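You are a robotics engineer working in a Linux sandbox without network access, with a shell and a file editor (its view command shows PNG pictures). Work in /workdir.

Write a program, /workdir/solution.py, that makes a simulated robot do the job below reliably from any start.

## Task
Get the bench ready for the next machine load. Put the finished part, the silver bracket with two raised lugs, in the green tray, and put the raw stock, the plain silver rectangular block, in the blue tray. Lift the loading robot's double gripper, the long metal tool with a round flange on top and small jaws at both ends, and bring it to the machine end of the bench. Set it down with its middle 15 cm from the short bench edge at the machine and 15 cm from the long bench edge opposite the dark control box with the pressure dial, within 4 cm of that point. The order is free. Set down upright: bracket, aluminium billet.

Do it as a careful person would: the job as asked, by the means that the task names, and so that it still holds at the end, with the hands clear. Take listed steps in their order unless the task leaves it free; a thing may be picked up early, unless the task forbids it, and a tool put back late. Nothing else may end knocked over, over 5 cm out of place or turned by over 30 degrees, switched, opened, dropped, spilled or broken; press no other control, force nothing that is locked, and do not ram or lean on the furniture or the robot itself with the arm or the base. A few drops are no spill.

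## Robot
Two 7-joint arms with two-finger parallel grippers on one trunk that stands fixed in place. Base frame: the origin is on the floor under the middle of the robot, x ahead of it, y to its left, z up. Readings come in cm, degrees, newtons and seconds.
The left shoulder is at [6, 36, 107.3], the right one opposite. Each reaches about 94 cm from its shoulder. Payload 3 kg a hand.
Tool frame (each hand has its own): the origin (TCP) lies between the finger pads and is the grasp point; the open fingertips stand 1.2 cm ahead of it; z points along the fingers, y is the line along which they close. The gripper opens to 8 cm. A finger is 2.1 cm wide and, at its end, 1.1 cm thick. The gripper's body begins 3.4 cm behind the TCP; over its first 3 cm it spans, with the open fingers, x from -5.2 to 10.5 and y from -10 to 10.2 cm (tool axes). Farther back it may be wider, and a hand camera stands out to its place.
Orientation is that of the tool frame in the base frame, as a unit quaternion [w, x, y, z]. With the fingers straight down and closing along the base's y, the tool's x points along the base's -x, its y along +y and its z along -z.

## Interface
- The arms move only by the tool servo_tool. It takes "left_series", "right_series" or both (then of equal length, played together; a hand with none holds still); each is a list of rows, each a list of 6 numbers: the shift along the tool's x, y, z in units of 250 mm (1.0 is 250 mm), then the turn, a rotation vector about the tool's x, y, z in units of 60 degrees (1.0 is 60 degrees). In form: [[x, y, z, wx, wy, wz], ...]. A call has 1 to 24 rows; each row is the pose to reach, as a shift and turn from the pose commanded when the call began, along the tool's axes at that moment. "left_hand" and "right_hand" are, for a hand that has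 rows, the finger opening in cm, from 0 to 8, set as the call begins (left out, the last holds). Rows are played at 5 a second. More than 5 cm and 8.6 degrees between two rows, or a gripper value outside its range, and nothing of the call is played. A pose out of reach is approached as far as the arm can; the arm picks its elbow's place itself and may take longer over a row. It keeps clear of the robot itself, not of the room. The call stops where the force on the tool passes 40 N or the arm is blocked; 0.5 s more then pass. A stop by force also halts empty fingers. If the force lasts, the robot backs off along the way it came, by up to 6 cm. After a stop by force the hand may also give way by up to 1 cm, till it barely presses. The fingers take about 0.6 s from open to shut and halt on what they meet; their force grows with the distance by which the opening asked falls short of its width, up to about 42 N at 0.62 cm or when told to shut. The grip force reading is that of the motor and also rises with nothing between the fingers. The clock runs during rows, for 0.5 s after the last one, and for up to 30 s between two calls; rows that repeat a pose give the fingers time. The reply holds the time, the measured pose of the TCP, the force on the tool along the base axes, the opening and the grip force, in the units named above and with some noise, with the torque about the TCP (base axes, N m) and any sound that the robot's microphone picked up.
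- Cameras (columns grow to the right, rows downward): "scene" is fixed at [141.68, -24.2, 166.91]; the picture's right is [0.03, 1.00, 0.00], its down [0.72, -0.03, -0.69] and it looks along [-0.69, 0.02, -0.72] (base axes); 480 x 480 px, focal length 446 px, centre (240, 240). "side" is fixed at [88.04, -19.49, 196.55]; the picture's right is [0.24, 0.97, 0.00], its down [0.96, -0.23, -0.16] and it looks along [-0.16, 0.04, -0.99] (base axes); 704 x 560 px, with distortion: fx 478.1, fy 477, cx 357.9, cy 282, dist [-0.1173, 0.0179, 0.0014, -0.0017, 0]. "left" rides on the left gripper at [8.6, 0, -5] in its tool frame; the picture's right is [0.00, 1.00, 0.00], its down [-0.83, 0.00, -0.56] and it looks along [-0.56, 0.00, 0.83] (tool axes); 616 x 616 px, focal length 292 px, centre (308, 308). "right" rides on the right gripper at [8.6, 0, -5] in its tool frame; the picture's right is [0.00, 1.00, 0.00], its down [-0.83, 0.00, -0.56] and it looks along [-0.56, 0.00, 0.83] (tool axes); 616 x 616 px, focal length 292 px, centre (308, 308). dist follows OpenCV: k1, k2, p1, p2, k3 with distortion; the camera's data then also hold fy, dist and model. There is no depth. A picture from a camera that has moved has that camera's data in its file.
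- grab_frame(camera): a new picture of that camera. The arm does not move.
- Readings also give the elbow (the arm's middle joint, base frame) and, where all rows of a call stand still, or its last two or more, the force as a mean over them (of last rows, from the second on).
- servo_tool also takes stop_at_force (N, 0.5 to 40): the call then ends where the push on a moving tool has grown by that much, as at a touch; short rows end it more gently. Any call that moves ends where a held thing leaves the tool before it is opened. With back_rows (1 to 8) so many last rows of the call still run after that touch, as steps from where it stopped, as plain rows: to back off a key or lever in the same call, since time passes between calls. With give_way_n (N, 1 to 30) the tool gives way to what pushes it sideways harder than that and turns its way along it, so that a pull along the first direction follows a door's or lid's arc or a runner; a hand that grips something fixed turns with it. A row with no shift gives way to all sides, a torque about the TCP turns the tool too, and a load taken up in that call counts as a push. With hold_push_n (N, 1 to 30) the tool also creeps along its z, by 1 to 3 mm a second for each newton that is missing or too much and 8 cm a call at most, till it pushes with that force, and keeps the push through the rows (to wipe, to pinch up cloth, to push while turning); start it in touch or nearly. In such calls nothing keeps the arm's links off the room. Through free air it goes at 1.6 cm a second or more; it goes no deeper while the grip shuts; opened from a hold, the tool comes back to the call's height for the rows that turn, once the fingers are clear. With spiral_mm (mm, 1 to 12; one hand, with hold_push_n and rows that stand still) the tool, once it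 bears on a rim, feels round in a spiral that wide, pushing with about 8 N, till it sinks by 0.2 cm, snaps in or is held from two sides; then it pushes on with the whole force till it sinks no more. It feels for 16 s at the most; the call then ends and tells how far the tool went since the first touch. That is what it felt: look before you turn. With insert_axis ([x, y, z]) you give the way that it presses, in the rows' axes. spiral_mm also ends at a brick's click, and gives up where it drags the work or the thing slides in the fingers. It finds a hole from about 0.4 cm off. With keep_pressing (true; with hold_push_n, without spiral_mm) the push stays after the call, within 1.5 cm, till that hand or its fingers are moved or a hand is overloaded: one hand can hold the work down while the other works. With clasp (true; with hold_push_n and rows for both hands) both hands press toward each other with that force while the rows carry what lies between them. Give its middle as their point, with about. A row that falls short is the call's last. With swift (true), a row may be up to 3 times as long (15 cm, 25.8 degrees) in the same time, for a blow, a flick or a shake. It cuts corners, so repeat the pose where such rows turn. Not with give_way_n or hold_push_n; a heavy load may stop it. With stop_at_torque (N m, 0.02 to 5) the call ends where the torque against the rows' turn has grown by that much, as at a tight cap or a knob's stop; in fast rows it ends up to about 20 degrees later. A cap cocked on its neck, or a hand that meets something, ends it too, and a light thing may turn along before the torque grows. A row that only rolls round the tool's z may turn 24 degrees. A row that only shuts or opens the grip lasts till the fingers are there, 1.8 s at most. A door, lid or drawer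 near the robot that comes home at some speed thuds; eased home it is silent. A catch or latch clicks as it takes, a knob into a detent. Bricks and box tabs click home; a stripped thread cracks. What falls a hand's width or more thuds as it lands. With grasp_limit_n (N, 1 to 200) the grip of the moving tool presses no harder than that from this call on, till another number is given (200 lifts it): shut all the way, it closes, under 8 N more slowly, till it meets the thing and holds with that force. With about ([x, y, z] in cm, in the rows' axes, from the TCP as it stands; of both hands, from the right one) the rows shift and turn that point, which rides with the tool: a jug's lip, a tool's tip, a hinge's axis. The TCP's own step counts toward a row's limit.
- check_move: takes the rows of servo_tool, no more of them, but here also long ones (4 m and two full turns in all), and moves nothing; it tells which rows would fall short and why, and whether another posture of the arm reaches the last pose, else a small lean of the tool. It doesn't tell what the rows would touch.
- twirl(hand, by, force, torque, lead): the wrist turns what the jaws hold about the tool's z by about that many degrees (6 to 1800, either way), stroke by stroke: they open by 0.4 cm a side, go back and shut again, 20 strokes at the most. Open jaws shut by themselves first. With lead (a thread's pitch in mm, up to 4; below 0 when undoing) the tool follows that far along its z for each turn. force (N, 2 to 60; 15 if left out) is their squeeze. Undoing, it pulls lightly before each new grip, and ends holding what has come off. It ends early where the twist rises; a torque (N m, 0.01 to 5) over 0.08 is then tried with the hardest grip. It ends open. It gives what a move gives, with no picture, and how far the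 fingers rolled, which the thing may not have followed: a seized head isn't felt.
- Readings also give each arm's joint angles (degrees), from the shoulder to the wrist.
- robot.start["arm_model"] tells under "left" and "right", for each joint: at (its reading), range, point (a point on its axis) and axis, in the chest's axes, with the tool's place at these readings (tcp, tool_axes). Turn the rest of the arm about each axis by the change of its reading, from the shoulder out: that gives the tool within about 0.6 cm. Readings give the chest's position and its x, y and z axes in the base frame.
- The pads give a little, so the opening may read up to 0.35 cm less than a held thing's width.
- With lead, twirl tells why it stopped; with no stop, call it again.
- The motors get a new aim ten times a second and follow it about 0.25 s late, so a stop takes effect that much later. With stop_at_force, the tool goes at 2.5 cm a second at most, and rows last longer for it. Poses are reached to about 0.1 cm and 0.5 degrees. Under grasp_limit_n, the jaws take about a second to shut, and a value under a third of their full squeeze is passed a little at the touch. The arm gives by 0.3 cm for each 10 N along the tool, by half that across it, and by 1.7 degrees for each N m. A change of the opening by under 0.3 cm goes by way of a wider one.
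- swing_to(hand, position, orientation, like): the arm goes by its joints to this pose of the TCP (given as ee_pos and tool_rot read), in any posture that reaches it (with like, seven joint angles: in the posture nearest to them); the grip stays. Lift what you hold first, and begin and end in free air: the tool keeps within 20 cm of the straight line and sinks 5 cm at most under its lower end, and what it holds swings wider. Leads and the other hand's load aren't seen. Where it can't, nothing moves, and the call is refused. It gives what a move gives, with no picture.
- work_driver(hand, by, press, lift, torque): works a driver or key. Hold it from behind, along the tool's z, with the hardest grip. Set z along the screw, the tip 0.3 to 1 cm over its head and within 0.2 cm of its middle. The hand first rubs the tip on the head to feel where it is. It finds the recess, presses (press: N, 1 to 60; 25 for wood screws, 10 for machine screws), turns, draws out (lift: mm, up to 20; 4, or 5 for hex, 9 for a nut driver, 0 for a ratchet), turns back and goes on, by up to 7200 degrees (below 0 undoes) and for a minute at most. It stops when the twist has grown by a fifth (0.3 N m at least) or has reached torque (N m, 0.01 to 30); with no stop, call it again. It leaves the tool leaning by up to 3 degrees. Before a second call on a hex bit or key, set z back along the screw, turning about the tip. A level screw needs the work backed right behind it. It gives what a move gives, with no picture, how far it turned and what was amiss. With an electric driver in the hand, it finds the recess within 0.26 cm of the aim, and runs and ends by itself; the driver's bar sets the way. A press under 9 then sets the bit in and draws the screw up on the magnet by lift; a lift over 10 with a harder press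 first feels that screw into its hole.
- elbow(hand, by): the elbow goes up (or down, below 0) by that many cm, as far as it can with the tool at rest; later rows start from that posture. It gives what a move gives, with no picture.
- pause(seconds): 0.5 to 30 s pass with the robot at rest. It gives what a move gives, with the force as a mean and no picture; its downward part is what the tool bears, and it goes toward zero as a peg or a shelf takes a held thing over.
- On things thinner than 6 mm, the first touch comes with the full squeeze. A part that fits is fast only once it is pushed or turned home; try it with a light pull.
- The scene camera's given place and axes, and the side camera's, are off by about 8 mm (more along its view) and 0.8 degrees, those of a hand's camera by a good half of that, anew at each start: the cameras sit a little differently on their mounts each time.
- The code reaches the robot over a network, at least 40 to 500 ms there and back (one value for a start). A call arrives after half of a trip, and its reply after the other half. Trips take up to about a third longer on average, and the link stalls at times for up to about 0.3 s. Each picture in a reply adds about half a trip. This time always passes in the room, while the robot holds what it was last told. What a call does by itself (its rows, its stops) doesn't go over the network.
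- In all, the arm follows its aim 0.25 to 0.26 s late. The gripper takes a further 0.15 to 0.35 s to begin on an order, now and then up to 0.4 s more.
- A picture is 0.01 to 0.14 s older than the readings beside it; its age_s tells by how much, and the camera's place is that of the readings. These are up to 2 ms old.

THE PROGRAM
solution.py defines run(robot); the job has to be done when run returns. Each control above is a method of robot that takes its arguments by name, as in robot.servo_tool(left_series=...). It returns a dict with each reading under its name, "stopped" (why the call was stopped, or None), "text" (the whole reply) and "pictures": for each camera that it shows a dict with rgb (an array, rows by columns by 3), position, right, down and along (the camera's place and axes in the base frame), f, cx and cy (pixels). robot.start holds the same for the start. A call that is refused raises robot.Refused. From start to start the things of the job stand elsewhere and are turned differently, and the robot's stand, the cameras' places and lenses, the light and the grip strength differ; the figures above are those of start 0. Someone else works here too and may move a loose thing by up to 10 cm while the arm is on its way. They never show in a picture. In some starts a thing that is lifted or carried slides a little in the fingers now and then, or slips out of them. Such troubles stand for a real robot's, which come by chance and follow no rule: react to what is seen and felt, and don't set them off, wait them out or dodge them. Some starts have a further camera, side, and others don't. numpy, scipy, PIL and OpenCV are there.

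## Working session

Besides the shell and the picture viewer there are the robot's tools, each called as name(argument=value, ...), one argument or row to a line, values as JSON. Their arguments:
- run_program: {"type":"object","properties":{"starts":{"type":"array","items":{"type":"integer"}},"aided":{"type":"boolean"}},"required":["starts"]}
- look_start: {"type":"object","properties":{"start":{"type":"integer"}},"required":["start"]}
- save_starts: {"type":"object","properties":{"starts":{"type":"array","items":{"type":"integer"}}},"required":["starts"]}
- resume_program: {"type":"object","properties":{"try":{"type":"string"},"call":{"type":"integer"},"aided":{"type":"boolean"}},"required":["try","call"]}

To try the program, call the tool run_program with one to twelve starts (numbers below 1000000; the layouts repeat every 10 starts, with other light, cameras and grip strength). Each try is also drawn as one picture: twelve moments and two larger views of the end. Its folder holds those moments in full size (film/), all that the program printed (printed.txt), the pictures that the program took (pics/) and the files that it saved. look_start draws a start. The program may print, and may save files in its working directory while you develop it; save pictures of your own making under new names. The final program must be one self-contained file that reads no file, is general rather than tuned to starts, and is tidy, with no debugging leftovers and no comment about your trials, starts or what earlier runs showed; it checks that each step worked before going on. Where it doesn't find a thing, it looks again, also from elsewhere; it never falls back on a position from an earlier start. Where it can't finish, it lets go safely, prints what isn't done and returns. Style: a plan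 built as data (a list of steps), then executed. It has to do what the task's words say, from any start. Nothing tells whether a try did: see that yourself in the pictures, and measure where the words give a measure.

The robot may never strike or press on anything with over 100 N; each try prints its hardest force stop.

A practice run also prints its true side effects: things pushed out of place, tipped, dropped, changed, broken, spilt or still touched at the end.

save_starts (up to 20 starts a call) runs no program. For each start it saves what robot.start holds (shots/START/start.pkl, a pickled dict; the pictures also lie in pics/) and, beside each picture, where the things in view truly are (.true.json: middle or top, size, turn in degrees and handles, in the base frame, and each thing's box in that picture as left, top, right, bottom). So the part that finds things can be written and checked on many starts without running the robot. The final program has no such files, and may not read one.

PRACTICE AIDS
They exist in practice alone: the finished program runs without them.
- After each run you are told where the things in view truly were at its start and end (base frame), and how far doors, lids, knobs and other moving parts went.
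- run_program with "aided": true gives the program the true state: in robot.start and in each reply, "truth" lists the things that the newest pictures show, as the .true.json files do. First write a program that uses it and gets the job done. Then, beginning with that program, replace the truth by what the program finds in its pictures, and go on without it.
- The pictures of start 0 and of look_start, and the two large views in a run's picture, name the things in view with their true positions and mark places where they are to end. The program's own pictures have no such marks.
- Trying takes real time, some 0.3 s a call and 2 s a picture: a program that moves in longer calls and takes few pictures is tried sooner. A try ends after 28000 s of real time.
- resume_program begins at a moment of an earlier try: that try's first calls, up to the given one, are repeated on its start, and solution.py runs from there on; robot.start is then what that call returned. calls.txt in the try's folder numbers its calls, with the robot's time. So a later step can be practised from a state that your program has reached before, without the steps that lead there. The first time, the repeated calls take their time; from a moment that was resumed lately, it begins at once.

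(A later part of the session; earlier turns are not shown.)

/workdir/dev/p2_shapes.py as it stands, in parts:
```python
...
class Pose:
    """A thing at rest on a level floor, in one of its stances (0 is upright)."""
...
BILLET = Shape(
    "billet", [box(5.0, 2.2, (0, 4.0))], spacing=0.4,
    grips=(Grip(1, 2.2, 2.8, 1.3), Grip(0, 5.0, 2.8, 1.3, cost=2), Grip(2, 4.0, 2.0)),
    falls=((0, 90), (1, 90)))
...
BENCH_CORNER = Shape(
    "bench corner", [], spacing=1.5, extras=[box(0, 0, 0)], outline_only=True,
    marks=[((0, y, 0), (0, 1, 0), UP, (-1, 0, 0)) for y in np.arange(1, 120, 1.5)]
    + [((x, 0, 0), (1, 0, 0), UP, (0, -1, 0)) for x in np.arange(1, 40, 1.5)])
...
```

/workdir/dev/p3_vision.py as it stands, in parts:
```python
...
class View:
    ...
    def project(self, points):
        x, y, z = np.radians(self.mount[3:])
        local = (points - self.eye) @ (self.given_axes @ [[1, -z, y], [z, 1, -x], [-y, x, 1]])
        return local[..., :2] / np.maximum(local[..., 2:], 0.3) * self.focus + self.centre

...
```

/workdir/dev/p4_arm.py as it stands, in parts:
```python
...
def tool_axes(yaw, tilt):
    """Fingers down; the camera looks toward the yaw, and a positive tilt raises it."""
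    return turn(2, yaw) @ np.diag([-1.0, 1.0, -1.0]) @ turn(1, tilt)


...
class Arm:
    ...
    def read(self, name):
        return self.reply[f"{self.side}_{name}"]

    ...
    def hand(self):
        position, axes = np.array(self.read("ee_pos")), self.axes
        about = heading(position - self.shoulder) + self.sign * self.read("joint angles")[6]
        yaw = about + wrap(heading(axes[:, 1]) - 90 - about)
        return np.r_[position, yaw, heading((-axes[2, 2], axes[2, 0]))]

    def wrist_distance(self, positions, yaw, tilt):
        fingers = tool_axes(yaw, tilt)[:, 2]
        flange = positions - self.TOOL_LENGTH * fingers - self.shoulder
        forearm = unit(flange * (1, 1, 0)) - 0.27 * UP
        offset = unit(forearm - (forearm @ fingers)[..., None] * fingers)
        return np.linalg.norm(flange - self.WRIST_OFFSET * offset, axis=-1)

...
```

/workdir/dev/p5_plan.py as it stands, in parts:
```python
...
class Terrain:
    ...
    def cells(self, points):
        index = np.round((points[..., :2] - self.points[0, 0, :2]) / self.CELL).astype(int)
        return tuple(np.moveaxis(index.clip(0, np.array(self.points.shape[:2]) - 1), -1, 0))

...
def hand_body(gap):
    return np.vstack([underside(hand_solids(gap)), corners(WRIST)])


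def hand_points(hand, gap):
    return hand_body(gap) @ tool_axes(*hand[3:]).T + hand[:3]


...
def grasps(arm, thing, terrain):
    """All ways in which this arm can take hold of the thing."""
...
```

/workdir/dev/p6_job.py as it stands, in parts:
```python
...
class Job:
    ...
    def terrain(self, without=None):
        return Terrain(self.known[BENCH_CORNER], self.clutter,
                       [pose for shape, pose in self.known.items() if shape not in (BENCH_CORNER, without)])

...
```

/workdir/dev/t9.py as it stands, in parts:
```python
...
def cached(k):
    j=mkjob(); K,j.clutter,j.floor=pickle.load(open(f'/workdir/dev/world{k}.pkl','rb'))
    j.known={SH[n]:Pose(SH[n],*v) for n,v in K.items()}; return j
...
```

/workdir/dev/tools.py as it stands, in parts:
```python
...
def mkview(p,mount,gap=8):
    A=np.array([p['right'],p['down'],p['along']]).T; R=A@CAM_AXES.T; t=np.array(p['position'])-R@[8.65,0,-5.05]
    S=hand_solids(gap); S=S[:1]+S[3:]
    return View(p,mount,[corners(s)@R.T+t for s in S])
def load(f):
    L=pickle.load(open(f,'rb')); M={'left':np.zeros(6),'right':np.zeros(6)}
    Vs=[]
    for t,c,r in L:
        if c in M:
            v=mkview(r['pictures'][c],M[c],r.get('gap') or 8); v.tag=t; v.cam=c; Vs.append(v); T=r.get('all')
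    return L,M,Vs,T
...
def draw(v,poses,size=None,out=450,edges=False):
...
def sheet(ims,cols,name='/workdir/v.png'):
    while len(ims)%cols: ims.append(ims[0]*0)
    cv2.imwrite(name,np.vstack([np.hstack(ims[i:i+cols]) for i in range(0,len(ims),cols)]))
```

run_program(
  starts=[33,34,35,37,41],
  aided=true,
)

```text
start 33: the program ran to its end; ended at 789 s after 246 calls; force stops 0; side effects: billet tipped; picture: runs/014_start33/film.png
truly, at the start (base frame, cm): clamped bracket middle [57.8, 6.4, 86.8], turned 45.0 degrees; out tray top [90.0, -17.0, 85.4], turned 180.0 degrees; aluminium billet middle [75.6, -3.7, 87.0], turned 164.0 degrees; tray top [92.7, -45.6, 85.4], turned 13.0 degrees; double gripper middle [72.3, -24.6, 87.3], turned -86.0 degrees; loading bench top top [89.0, -5.0, 85.0], turned -180.0 degrees; chip brush middle [85.5, 6.2, 85.8], turned -90.0 degrees; sponge middle [92.5, 13.0, 86.6]; second gripper left jaw middle [73.0, -34.2, 86.3], slid to 0.0 (shut 0.0, open 0.5); first gripper left jaw middle [71.5, -15.1, 86.3], slid to 0.0 (shut 0.0, open 0.5); first gripper right jaw middle [74.4, -14.8, 86.3], slid to 0.0 (shut 0.0, open 0.5); second gripper right jaw middle [75.9, -33.9, 86.3], slid to 0.0 (shut 0.0, open 0.5); cleaning cloth middle [90.3, 30.3, 85.1]
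truly, at the end (base frame, cm): clamped bracket middle [84.4, -13.3, 88.3], turned 75.0 degrees; out tray top [89.9, -16.9, 85.4], turned 180.0 degrees; aluminium billet middle [92.5, -17.1, 86.5], turned 132.0 degrees; tray top [92.7, -45.6, 85.4], turned 13.0 degrees; double gripper middle [72.3, -24.6, 87.3], turned -86.0 degrees; loading bench top top [89.0, -5.0, 85.0], turned -180.0 degrees; second gripper left jaw middle [73.0, -34.2, 86.3], slid to 0.0 (shut 0.0, open 0.5)
truly, parts that move: second gripper left jaw slides from 0 (shut) to 5 (open) mm: 0 at the start, 0 to 0 on the way, 0 at the end; first gripper left jaw slides from 0 (shut) to 5 (open) mm: 0 at the start, 0 to 0 on the way, 0 at the end; first gripper right jaw slides from 0 (shut) to 5 (open) mm: 0 at the start, 0 to 0 on the way, 0 at the end; second gripper right jaw slides from 0 (shut) to 5 (open) mm: 0 at the start, 0 to 0 on the way, 0 at the end; gauge lift lever turns from 0 (shut) to 55 (open) degrees: -0 at the start, -0 to -0 on the way, -0 at the end; gauge plunger slides from 0 (shut) to 25 (open) mm: -0 at the start, -0 to -0 on the way, -0 at the end; load tilt button slides from 0 (shut) to 4 (open) mm: -0 at the start, -0 to -0 on the way, -0 at the end; air valve turns from 0 (shut) to 90 (open) degrees: 90 at the start, 90 to 90 on the way, 90 at the end
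billet: tipped on purpose at 2.0/4; looking again | billet: no way to move it was found | NOT DONE: bring the billet to its place | bracket: tipped on purpose at 2.4/3; looking again | NOT DONE: bring the bracket to its place | billet: no way to move it was found | NOT DONE: see the billet at its place | NOT DONE: see the bracket at its place

start 34: the program ran to its end; ended at 515 s after 212 calls; force stops 0; side effects: none; picture: runs/014_start34/film.png
truly, at the start (base frame, cm): clamped bracket middle [62.7, 4.2, 86.8], turned 8.0 degrees; out tray top [86.3, -26.4, 85.4], turned -103.0 degrees; aluminium billet middle [68.4, -23.1, 87.0], turned -17.0 degrees; tray top [87.2, -54.4, 85.4], turned 91.0 degrees; double gripper middle [57.5, -18.2, 87.3], turned -105.0 degrees; loading bench top top [84.0, -5.0, 85.0], turned -180.0 degrees; first gripper left jaw middle [60.0, -9.0, 86.3], slid to 0.0 (shut 0.0, open 0.5); first gripper right jaw middle [62.8, -9.7, 86.3], slid to 0.0 (shut 0.0, open 0.5); second gripper left jaw middle [55.0, -27.5, 86.3], slid to 0.0 (shut 0.0, open 0.5); second gripper right jaw middle [57.8, -28.2, 86.3], slid to 0.0 (shut 0.0, open 0.5); chip brush middle [80.5, 6.2, 85.8], turned -90.0 degrees
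truly, at the end (base frame, cm): clamped bracket middle [83.3, -26.7, 87.2], turned -26.0 degrees; out tray top [86.4, -26.3, 85.4], turned -104.0 degrees; aluminium billet middle [83.7, -53.5, 87.4], turned -79.0 degrees; tray top [87.5, -54.5, 85.4], turned 91.0 degrees; double gripper middle [57.5, -18.2, 87.3], turned -105.0 degrees; loading bench top top [84.0, -5.0, 85.0], turned -180.0 degrees; second gripper left jaw middle [55.0, -27.5, 86.3], slid to 0.0 (shut 0.0, open 0.5); second gripper right jaw middle [57.8, -28.2, 86.3], slid to 0.0 (shut 0.0, open 0.5)
truly, parts that move: first gripper left jaw slides from 0 (shut) to 5 (open) mm: 0 at the start, 0 to 0 on the way, 0 at the end; first gripper right jaw slides from 0 (shut) to 5 (open) mm: 0 at the start, 0 to 0 on the way, 0 at the end; second gripper left jaw slides from 0 (shut) to 5 (open) mm: 0 at the start, 0 to 0 on the way, 0 at the end; second gripper right jaw slides from 0 (shut) to 5 (open) mm: 0 at the start, 0 to 0 on the way, 0 at the end; gauge lift lever turns from 0 (shut) to 55 (open) degrees: -0 at the start, -0 to -0 on the way, -0 at the end; load tilt button slides from 0 (shut) to 4 (open) mm: -0 at the start, -0 to -0 on the way, -0 at the end; air valve turns from 0 (shut) to 90 (open) degrees: 90 at the start, 90 to 90 on the way, 90 at the end; level button slides from 0 (shut) to 4 (open) mm: -0 at the start, -0 to -0 on the way, -0 at the end
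billet: it is not where it was; looking again | billet: tipped on purpose at 1.5/3; looking again | billet: stopped in row 13 (right hand): the held thing left the tool;  | billet: stopped in row 14 (right hand): the held thing left the tool;  | billet: stopped in row 15 (right hand): the held thing left the tool;  | bracket: tipped on purpose at 2.4/3; looking again

start 35: the program ran to its end; ended at 1067 s after 352 calls; force stops 0; side effects: bracket tipped; picture: runs/014_start35/film.png
truly, at the start (base frame, cm): clamped bracket middle [54.5, 17.0, 86.8], turned 139.0 degrees; out tray top [85.0, -22.0, 85.4], turned 180.0 degrees; aluminium billet middle [51.4, -12.8, 87.0], turned -50.0 degrees; tray top [88.8, -46.3, 85.4], turned -165.0 degrees; double gripper middle [60.8, -31.6, 87.3], turned -38.0 degrees; loading bench top top [84.0, -10.0, 85.0], turned -180.0 degrees; first gripper left jaw middle [53.3, -25.7, 86.3], slid to 0.0 (shut 0.0, open 0.5); first gripper right jaw middle [55.1, -23.4, 86.3], slid to 0.0 (shut 0.0, open 0.5); second gripper left jaw middle [68.3, -37.6, 86.3], slid to 0.0 (shut 0.0, open 0.5); second gripper right jaw middle [70.1, -35.3, 86.3], slid to 0.0 (shut 0.0, open 0.5); chip brush middle [80.5, 1.2, 85.8], turned -90.0 degrees
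truly, at the end (base frame, cm): clamped bracket middle [79.6, -11.1, 87.2], turned 91.0 degrees; out tray top [85.0, -22.2, 85.4], turned -180.0 degrees; aluminium billet middle [85.3, -44.1, 87.4], turned -67.0 degrees; tray top [88.7, -46.3, 85.4], turned -165.0 degrees; double gripper middle [60.8, -31.6, 87.3], turned -38.0 degrees; loading bench top top [84.0, -10.0, 85.0], turned -180.0 degrees; first gripper left jaw middle [53.3, -25.7, 86.3], slid to 0.0 (shut 0.0, open 0.5); first gripper right jaw middle [55.1, -23.4, 86.3], slid to 0.0 (shut 0.0, open 0.5); second gripper left jaw middle [68.3, -37.6, 86.3], slid to 0.0 (shut 0.0, open 0.5); second gripper right jaw middle [70.1, -35.3, 86.3], slid to 0.0 (shut 0.0, open 0.5)
truly, parts that move: first gripper left jaw slides from 0 (shut) to 5 (open) mm: 0 at the start, 0 to 0 on the way, 0 at the end; first gripper right jaw slides from 0 (shut) to 5 (open) mm: 0 at the start, 0 to 0 on the way, 0 at the end; second gripper left jaw slides from 0 (shut) to 5 (open) mm: 0 at the start, 0 to 0 on the way, 0 at the end; second gripper right jaw slides from 0 (shut) to 5 (open) mm: 0 at the start, 0 to 0 on the way, 0 at the end; gauge lift lever turns from 0 (shut) to 55 (open) degrees: -0 at the start, -0 to -0 on the way, -0 at the end; spray bottle trigger turns from 0 (shut) to 20 (open) degrees: -0 at the start, -0 to -0 on the way, -0 at the end; level button slides from 0 (shut) to 4 (open) mm: -0 at the start, -0 to -0 on the way, -0 at the end; load tilt button slides from 0 (shut) to 4 (open) mm: -0 at the start, -0 to -0 on the way, -0 at the end
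billet: tipped on purpose at 3.6/4; looking again | bracket: it is not where it was; looking again | bracket: tipped on purpose at 2.8/4; looking again | NOT DONE: bring the bracket to its place | bracket: it is not where it was; looking again | NOT DONE: see the bracket at its place

start 37: the program ran to its end; ended at 271 s after 102 calls; force stops 0; side effects: billet tipped; billet was dropped, not set down; picture: runs/014_start37/film.png
truly, at the start (base frame, cm): clamped bracket middle [52.7, 3.3, 86.8], turned 74.0 degrees; out tray top [85.0, -17.0, 85.4], turned 180.0 degrees; aluminium billet middle [66.2, 7.9, 87.0], turned -6.0 degrees; tray top [96.0, -40.9, 85.4], turned 174.0 degrees; double gripper middle [59.8, -19.3, 87.3], turned -24.0 degrees; loading bench top top [84.0, -5.0, 85.0], turned -180.0 degrees; second gripper left jaw middle [68.6, -23.2, 86.3], slid to 0.0 (shut 0.0, open 0.5); first gripper left jaw middle [51.0, -15.5, 86.3], slid to 0.0 (shut 0.0, open 0.5); second gripper right jaw middle [69.8, -20.5, 86.3], slid to 0.0 (shut 0.0, open 0.5); first gripper right jaw middle [52.2, -12.8, 86.3], slid to 0.0 (shut 0.0, open 0.5); finished parts tray middle [85.0, -17.0, 86.2], turned 180.0 degrees
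truly, at the end (base frame, cm): clamped bracket middle [85.0, -17.1, 87.2], turned 70.0 degrees; out tray top [85.0, -17.0, 85.4], turned 180.0 degrees; aluminium billet middle [91.6, -45.7, 86.5], turned -23.0 degrees; tray top [96.0, -40.9, 85.4], turned 174.0 degrees; double gripper middle [59.8, -19.3, 87.3], turned -24.0 degrees; loading bench top top [84.0, -5.0, 85.0], turned -180.0 degrees; first gripper left jaw middle [51.0, -15.5, 86.3], slid to 0.0 (shut 0.0, open 0.5); first gripper right jaw middle [52.2, -12.8, 86.3], slid to 0.0 (shut 0.0, open 0.5)
truly, parts that move: second gripper left jaw slides from 0 (shut) to 5 (open) mm: 0 at the start, 0 to 0 on the way, 0 at the end; first gripper left jaw slides from 0 (shut) to 5 (open) mm: 0 at the start, 0 to 0 on the way, 0 at the end; second gripper right jaw slides from 0 (shut) to 5 (open) mm: 0 at the start, 0 to 0 on the way, 0 at the end; first gripper right jaw slides from 0 (shut) to 5 (open) mm: 0 at the start, 0 to 0 on the way, 0 at the end; gauge lift lever turns from 0 (shut) to 55 (open) degrees: -0 at the start, -0 to -0 on the way, -0 at the end; gauge plunger slides from 0 (shut) to 25 (open) mm: -0 at the start, -0 to -0 on the way, -0 at the end; air valve turns from 0 (shut) to 90 (open) degrees: 90 at the start, 90 to 90 on the way, 90 at the end; clamp lever turns from 0 (shut) to 60 (open) degrees: 60 at the start, 60 to 60 on the way, 60 at the end
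billet: it is not where it was; looking again | billet: tipped on purpose at 5.0/5; looking again | billet: no way to move it was found | NOT DONE: bring the billet to its place | bracket: stopped in row 7 (right hand): the held thing left the tool;  | billet: no way to move it was found | NOT DONE: see the billet at its place

start 41: the program ran to its end; ended at 380 s after 156 calls; force stops 0; side effects: none; picture: runs/014_start41/film.png
truly, at the start (base frame, cm): clamped bracket middle [66.6, 18.1, 86.8], turned 84.0 degrees; out tray top [85.0, -12.0, 85.4], turned 180.0 degrees; aluminium billet middle [58.1, -2.7, 87.0], turned -46.0 degrees; tray top [84.7, -52.2, 85.4], turned 165.0 degrees; double gripper middle [64.3, -17.7, 87.3], turned -84.0 degrees; loading bench top top [84.0, 0.0, 85.0], turned -180.0 degrees; second gripper left jaw middle [65.3, -27.2, 86.3], slid to 0.0 (shut 0.0, open 0.5); first gripper left jaw middle [63.2, -8.1, 86.3], slid to 0.0 (shut 0.0, open 0.5); first gripper right jaw middle [66.1, -7.8, 86.3], slid to 0.0 (shut 0.0, open 0.5); second gripper right jaw middle [68.2, -26.9, 86.3], slid to 0.0 (shut 0.0, open 0.5); chip brush middle [80.5, 11.2, 85.8], turned -90.0 degrees; sponge middle [87.5, 18.0, 86.6]; blank parts tray middle [84.7, -52.2, 86.2], turned 165.0 degrees
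truly, at the end (base frame, cm): clamped bracket middle [84.1, -11.9, 87.2], turned 89.0 degrees; out tray top [85.0, -12.0, 85.4], turned 180.0 degrees; aluminium billet middle [81.8, -51.4, 87.4], turned 73.0 degrees; tray top [84.8, -52.1, 85.4], turned 164.0 degrees; double gripper middle [64.3, -17.7, 87.3], turned -84.0 degrees; loading bench top top [84.0, 0.0, 85.0], turned -180.0 degrees; second gripper left jaw middle [65.3, -27.2, 86.3], slid to 0.0 (shut 0.0, open 0.5); second gripper right jaw middle [68.2, -26.9, 86.3], slid to 0.0 (shut 0.0, open 0.5)
truly, parts that move: second gripper left jaw slides from 0 (shut) to 5 (open) mm: 0 at the start, 0 to 0 on the way, 0 at the end; first gripper left jaw slides from 0 (shut) to 5 (open) mm: 0 at the start, 0 to 0 on the way, 0 at the end; first gripper right jaw slides from 0 (shut) to 5 (open) mm: 0 at the start, 0 to 0 on the way, 0 at the end; second gripper right jaw slides from 0 (shut) to 5 (open) mm: 0 at the start, 0 to 0 on the way, 0 at the end; gauge lift lever turns from 0 (shut) to 55 (open) degrees: -0 at the start, -0 to -0 on the way, -0 at the end; clamp lever turns from 0 (shut) to 60 (open) degrees: 60 at the start, 60 to 60 on the way, 60 at the end; level button slides from 0 (shut) to 4 (open) mm: -0 at the start, -0 to -0 on the way, -0 at the end; load tilt button slides from 0 (shut) to 4 (open) mm: -0 at the start, -0 to -0 on the way, -0 at the end
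billet: tipped on purpose at 5.0/5; looking again | billet: no way to move it was found | NOT DONE: bring the billet to its place | bracket: tipped on purpose at 2.4/3; looking again
```

```bash
cd /workdir; for s in 33 35 37 41; do echo == $s; grep -A7 "tipped on purpose" runs/014_start$s/debug.txt | cut -c1-150 | grep -v "still?" ; done
```

```text
== 33
billet: tipped on purpose at 2.0/4; looking again
      truth aluminium billet [92.5, -17.1, 86.5] yaw 132.0 tilt 90
  [46] tray update green tray (90.0,-16.9) yaw -0 st 0 sc 0.87 err 0.09 -0.3
  [46] recognise 2v 22t 5s billet (92.6,-17.1) yaw 132 st 1 sc 0.80 err 0.10 -0.1 [(1, 0.4), (2, 0.18), (2, 0.16)]
  [46] choose 0s None
billet: no way to move it was found
NOT DONE: bring the billet to its place
  [47] choose 2s right w 0.8 open 3.8 pick [ 58.    6.3  87.6 135.7  22. ] put [ 88.  -20.9  88.  150.7  22. ] cost 4.3 InTray
--
bracket: tipped on purpose at 2.4/3; looking again
      truth clamped bracket [84.4, -13.3, 88.3] yaw 75.0 tilt 21
  [66] recognise 2v 16t 6s bracket (84.2,-12.8) yaw 156 st 0 sc 0.39 err 0.52 -9.3 [(1, 0.35), (0, 0.34), (1, 0.26)]
  [70] recognise 2v 32t 9s bracket (84.0,-13.2) yaw 332 st 1 sc 0.32 err 0.40 -13.0 [(1, 0.3), (0, 0.31), (1, 0.32)]
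  [94] recognise 9v 103t 49s bracket (85.1,-13.6) yaw 169 st 0 sc 0.28 err 0.79 3.6 [(0, 0.26), (1, 0.29), (1, 0.25)]
  [101] tray update blue tray (92.8,-45.6) yaw 13 st 0 sc 0.72 err 0.11 0.4
  [101] recognise 2v 24t 8s bracket (94.8,-23.4) yaw 92 st 1 sc 0.26 err 14.53 -72.8 [(1, 0.27), (1, 0.26), (1, 0.22)]
  [106] recognise 2v 15t 5s bracket (80.7,22.6) yaw 96 st 0 sc 0.28 err 36.06 -68.5 [(0, 0.3), (0, 0.27), (1, 0.25)]
== 35
billet: tipped on purpose at 3.6/4; looking again
      truth aluminium billet [81.3, -43.4, 87.4] yaw -67.0 tilt 0
  [45] recognise 2v 17t 4s billet (81.4,-43.5) yaw 113 st 0 sc 0.73 err 0.12 -0.1 [(2, 0.59), (1, 0.48), (0, 0.48)]
  [46] choose 0s right w 2.2 open 5.2 pick [ 81.4 -43.5  89.  -67.1 -12. ] put [ 85.3 -44.2  89.  -67.1 -12. ] cost 11.6 InTray
    [53] t=131.0 right [81.47, -43.49, 89.08] gap 2.2 F [1.0, 0.1, 3.3] 
      truth aluminium billet [85.2, -44.0, 92.4] yaw -67.0 tilt 0
--
bracket: tipped on purpose at 2.8/4; looking again
      truth clamped bracket [79.6, -11.1, 87.2] yaw 91.0 tilt 38
  [97] recognise 2v 16t 5s bracket (80.4,-11.1) yaw 181 st 1 sc 0.37 err 0.83 -0.1 [(1, 0.32), (1, 0.25), (1, 0.26)]
  [101] recognise 2v 23t 7s bracket (87.4,3.7) yaw -1 st 0 sc 0.39 err 16.70 -1.6 [(1, 0.34), (1, 0.3), (1, 0.27)]
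  [123] recognise 9v 121t 56s bracket (80.1,-11.1) yaw 181 st 1 sc 0.32 err 0.51 0.0 [(1, 0.25), (1, 0.24), (1, 0.23)]
  [127] recognise 2v 18t 6s bracket (80.2,-11.2) yaw 190 st 1 sc 0.37 err 0.57 9.2 [(1, 0.29), (0, 0.27), (0, 0.29)]
  [133] recognise 2v 20t 7s bracket (84.3,-39.2) yaw 14 st 1 sc 0.39 err 28.54 12.9 [(1, 0.34), (1, 0.33), (1, 0.29)]
  [137] recognise 2v 20t 8s bracket (81.8,-40.1) yaw 15 st 1 sc 0.38 err 29.08 13.6 [(0, 0.31), (1, 0.3), (1, 0.26)]
== 37
billet: tipped on purpose at 5.0/5; looking again
      truth aluminium billet [91.6, -45.7, 86.5] yaw -23.0 tilt 90
  [56] recognise 2v 17t 4s billet (91.6,-45.8) yaw 157 st 1 sc 0.88 err 0.11 0.1 [(2, 0.49), (0, 0.43), (1, 0.39)]
  [56] choose 0s None
billet: no way to move it was found
NOT DONE: bring the billet to its place
  [57] choose 2s right w 0.8 open 3.8 pick [ 52.8   3.2  87.4 163.9  12. ] put [ 85.  -17.1  87.8 163.9  12. ] cost 0.9 InTray
== 41
billet: tipped on purpose at 5.0/5; looking again
      truth aluminium billet [88.5, -49.3, 86.5] yaw -48.0 tilt 90
  [44] recognise 2v 17t 4s billet (88.5,-49.2) yaw 132 st 1 sc 0.78 err 0.10 0.1 [(1, 0.42), (2, 0.39), (0, 0.36)]
    [45] check: right hand would fall short: row 8, 14 (row 8: the arm is stretched; short by 3.2 cm and 313.0 degrees; another posture of the arm rea
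    [46] check: right hand would fall short: row 8, 14 (row 8: the arm is stretched; short by 2.9 cm and 315.0 degrees; another posture of the arm rea
    [47] check: right hand would fall short: row 8, 14 (row 8: the arm is stretched; short by 2.7 cm and 317.0 degrees; another posture of the arm rea
    [48] check: right hand would fall short: row 8, 14 (row 8: the arm is stretched; short by 2.6 cm and 318.0 degrees; another posture of the arm rea
    [49] check: right hand would fall short: row 12, 13, 14, 15 (row 12: joint 7 at its end (1 is at the shoulder); short by 1.3 cm and 89.0 degrees; 
--
bracket: tipped on purpose at 2.4/3; looking again
      truth clamped bracket [81.0, -6.2, 87.2] yaw 84.0 tilt 0
  [68] recognise 2v 16t 6s bracket (80.9,-6.3) yaw -1 st 0 sc 0.48 err 0.16 5.0 [(1, 0.38), (1, 0.38), (1, 0.35)]
  [69] choose 1s right w 0.8 open 3.8 pick [ 80.9  -6.3  87.8  -1.  -12. ] put [ 84.  -11.9  87.8  -1.  -12. ] cost 2.5 InTray
    [76] t=176.1 right [80.91, -6.17, 87.9] gap 0.73 F [-0.7, 0.4, 0.5] 
      truth clamped bracket [84.2, -11.9, 92.2] yaw 89.0 tilt 0
```

```bash
cd /workdir; export OMP_NUM_THREADS=1 OPENBLAS_NUM_THREADS=1; cat > /tmp/d.py <<'E'
exec(open('/workdir/dev/tools.py').read())
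import re
ims=[]
for s,name,which in ((33,'aluminium billet',0),(33,'clamped bracket',1),(35,'clamped bracket',1),(37,'aluminium billet',0),(41,'aluminium billet',0)):
    txt=open(f'/workdir/runs/014_start{s}/debug.txt').read()
    n=int(re.findall(r'\[(\d+)\] recognise',txt.split('tipped on purpose')[which+1])[0])
    L=[l for l in pickle.load(open(f'/workdir/runs/014_start{s}/log.pkl','rb')) if l[0]<=n][-1:]
    for k,c,r in L:
        v=mkview(r['pictures'][c],r['mount']); t=r['all'][name]; print(s,t)
        ims.append(draw(v,[Pose(BENCH_CORNER,*t['centre'][:2],0,86.)],size=70,out=300) if 0 else cv2.resize(cv2.getRectSubPix(v.rgb[:,:,::-1].copy(),(170,170),tuple(v.project(np.array(t['centre'])))),(340,340)))
sheet(ims,3)
E
python3 /tmp/d.py | cut -c1-250
```

```text
33 {'name': 'aluminium billet', 'centre': [92.5, -17.1, 86.5], 'size': [5.0, 2.2, 4.0], 'yaw': 132.0, 'tilt': 90, 'foot_top_z': [85.4, 87.6]}
33 {'name': 'clamped bracket', 'centre': [84.4, -13.3, 88.3], 'size': [2.4, 6.6, 3.6], 'yaw': 75.0, 'tilt': 21, 'foot_top_z': [85.4, 91.2]}
35 {'name': 'clamped bracket', 'centre': [79.6, -11.1, 87.2], 'size': [2.4, 6.6, 3.6], 'yaw': 91.0, 'tilt': 38, 'foot_top_z': [85.0, 89.3]}
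37 {'name': 'aluminium billet', 'centre': [91.6, -45.7, 86.5], 'size': [5.0, 2.2, 4.0], 'yaw': -23.0, 'tilt': 90, 'foot_top_z': [85.4, 87.6]}
41 {'name': 'aluminium billet', 'centre': [88.5, -49.3, 86.5], 'size': [5.0, 2.2, 4.0], 'yaw': -48.0, 'tilt': 90, 'foot_top_z': [85.4, 87.6]}
```

View /workdir/v.png

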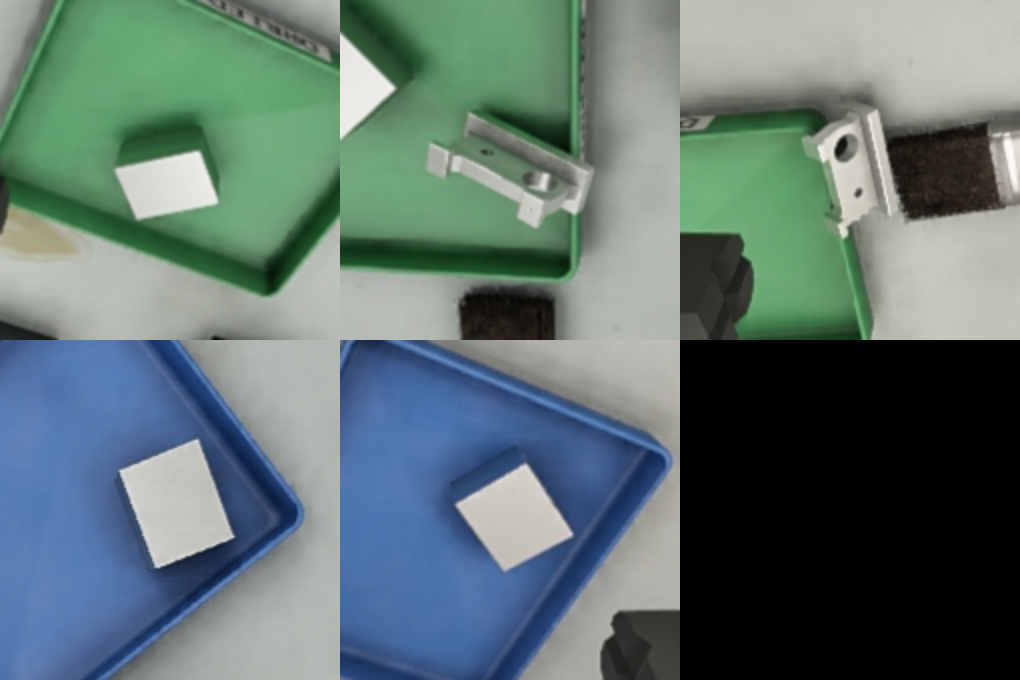

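```bash
cd /workdir; export OMP_NUM_THREADS=1 OPENBLAS_NUM_THREADS=1; grep "check:" runs/014_start41/debug.txt | cut -c1-250 | head -12; grep -E "^(4[0-9]) " runs/014_start41/arm.txt | cut -c1-140; cat > /tmp/a.py <<'E'
__name__='x'
exec(open('/workdir/dev/t9.py').read())
for k,th in ((3,Pose(BILLET,92.6,-17.1,132,85.4,1)),(7,Pose(BILLET,91.6,-45.8,157,85.4,1)),(1,Pose(BILLET,88.5,-49.2,132,85.4,1))):
    j=cached(k); T=j.terrain(BILLET); a=j.arms['right']; print('==',k)
    for yaw in th.yaw+np.array([-90,0,90]):
        s=f'{yaw}: '
        for tilt in (0,12,22,30,36,42):
            ax=tool_axes(yaw,tilt); p=np.r_[th.xy,85.4+.35-1.2*ax[2,2]+1.05*abs(ax[2,0])]; h=np.r_[p,yaw,tilt]; g=(6.6 if yaw!=th.yaw else 5.6)
            P=hand_points(h,g); d=T.firm[T.cells(P)]-(P[:,2]-T.corner.floor); i=d.argmax()
            s+=f' t{tilt} w{a.wrist_distance(p,yaw,tilt):.0f} {d[i]:.1f}@{hand_body(g)[i].round().astype(int)}'
        print(s)
    print([(g.hand.round(),round(g.cost)) for g in grasps(a,th,T)])
E
python3 /tmp/a.py
```

```text
    [45] check: right hand would fall short: row 8, 14 (row 8: the arm is stretched; short by 3.2 cm and 313.0 degrees; another posture of the arm reaches the last po
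    [46] check: right hand would fall short: row 8, 14 (row 8: the arm is stretched; short by 2.9 cm and 315.0 degrees; another posture of the arm reaches the last po
    [47] check: right hand would fall short: row 8, 14 (row 8: the arm is stretched; short by 2.7 cm and 317.0 degrees; another posture of the arm reaches the last po
    [48] check: right hand would fall short: row 8, 14 (row 8: the arm is stretched; short by 2.6 cm and 318.0 degrees; another posture of the arm reaches the last po
    [49] check: right hand would fall short: row 12, 13, 14, 15 (row 12: joint 7 at its end (1 is at the shoulder); short by 1.3 cm and 89.0 degrees; another posture 
40 servo_tool 105.1 right [ 85 -52  96] e [ 35 -40 122] j [-8 49 -4 64 -4 56 36]
41 servo_tool 107.2 right [ 77 -43 106] e [ 32 -40 126] j [-9 40  2 60  4 89 30]
43 servo_tool 110.1 right [ 80 -42 106] e [ 33 -39 126] j [-5 41 -3 59 12 82 74]
== 3
42:  t0 w80 -0.1@[-1 -4  1] t12 w84 -0.1@[-1 -4  1] t22 w87 -0.1@[-1 -4  1] t30 w90 -0.1@[-5 -2 -3] t36 w92 0.5@[-5 -2 -3] t42 w94 1.2@[-5 -2 -3]
132:  t0 w80 -0.1@[-1 -4  1] t12 w78 -0.1@[-1 -4  1] t22 w76 -0.1@[-1 -4  1] t30 w76 -0.1@[-1 -4  1] t36 w75 -0.1@[-1 -4  1] t42 w74 -0.1@[-1 -4  1]
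222:  t0 w80 -0.1@[-1 -4  1] t12 w76 -0.1@[-1 -4  1] t22 w74 -0.1@[-1 -4  1] t30 w72 -0.1@[-1 -4  1] t36 w71 -0.1@[-1 -4  1] t42 w70 -0.1@[-1 -4  1]
[]
== 7
67:  t0 w77 1.5@[1 3 1] t12 w79 1.5@[-1  4  1] t22 w80 1.5@[-1  4  1] t30 w81 1.5@[-1  4  1] t36 w82 1.5@[-1  4  1] t42 w83 1.5@[-1  4  1]
157:  t0 w77 1.5@[0 4 1] t12 w73 1.3@[0 4 1] t22 w71 1.1@[0 4 1] t30 w69 1.5@[-1  4  1] t36 w68 1.5@[-1  4  1] t42 w67 1.5@[-1  4  1]
247:  t0 w77 1.5@[-1 -4  1] t12 w76 1.5@[-1 -4  1] t22 w76 1.5@[-1 -4  1] t30 w75 1.5@[-1 -4  1] t36 w75 1.5@[-1 -4  1] t42 w75 1.5@[-1 -4  1]
[]
== 1
42:  t0 w75 0.0@[-1 -5  0] t12 w78 0.1@[-1 -5  0] t22 w80 0.2@[-1 -5  0] t30 w82 0.3@[-1 -5  0] t36 w84 0.4@[-1 -5  0] t42 w85 1.0@[-5 -2 -3]
132:  t0 w75 -0.3@[-1 -4  1] t12 w72 -0.3@[-1 -4  1] t22 w69 -0.3@[-1 -4  1] t30 w68 -0.3@[-1 -4  1] t36 w67 -0.3@[-1 -4  1] t42 w66 -0.3@[-1 -4  1]
222:  t0 w75 0.0@[0 5 0] t12 w72 -0.3@[-1 -4  1] t22 w70 -0.3@[-1 -4  1] t30 w69 -0.3@[-1 -4  1] t36 w68 -0.3@[-1 -4  1] t42 w68 -0.3@[-1 -4  1]
[(array([ 88., -50.,  87.,  42., -25.]), 14), (array([ 89., -49.,  87., 132.,  22.]), 4), (array([ 89., -49.,  87., 132.,  30.]), 5), (array([ 89., -49.,  87., 132.,  36.]), 3), (array([ 89., -49.,  87., 132.,  42.]), 3)]
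```

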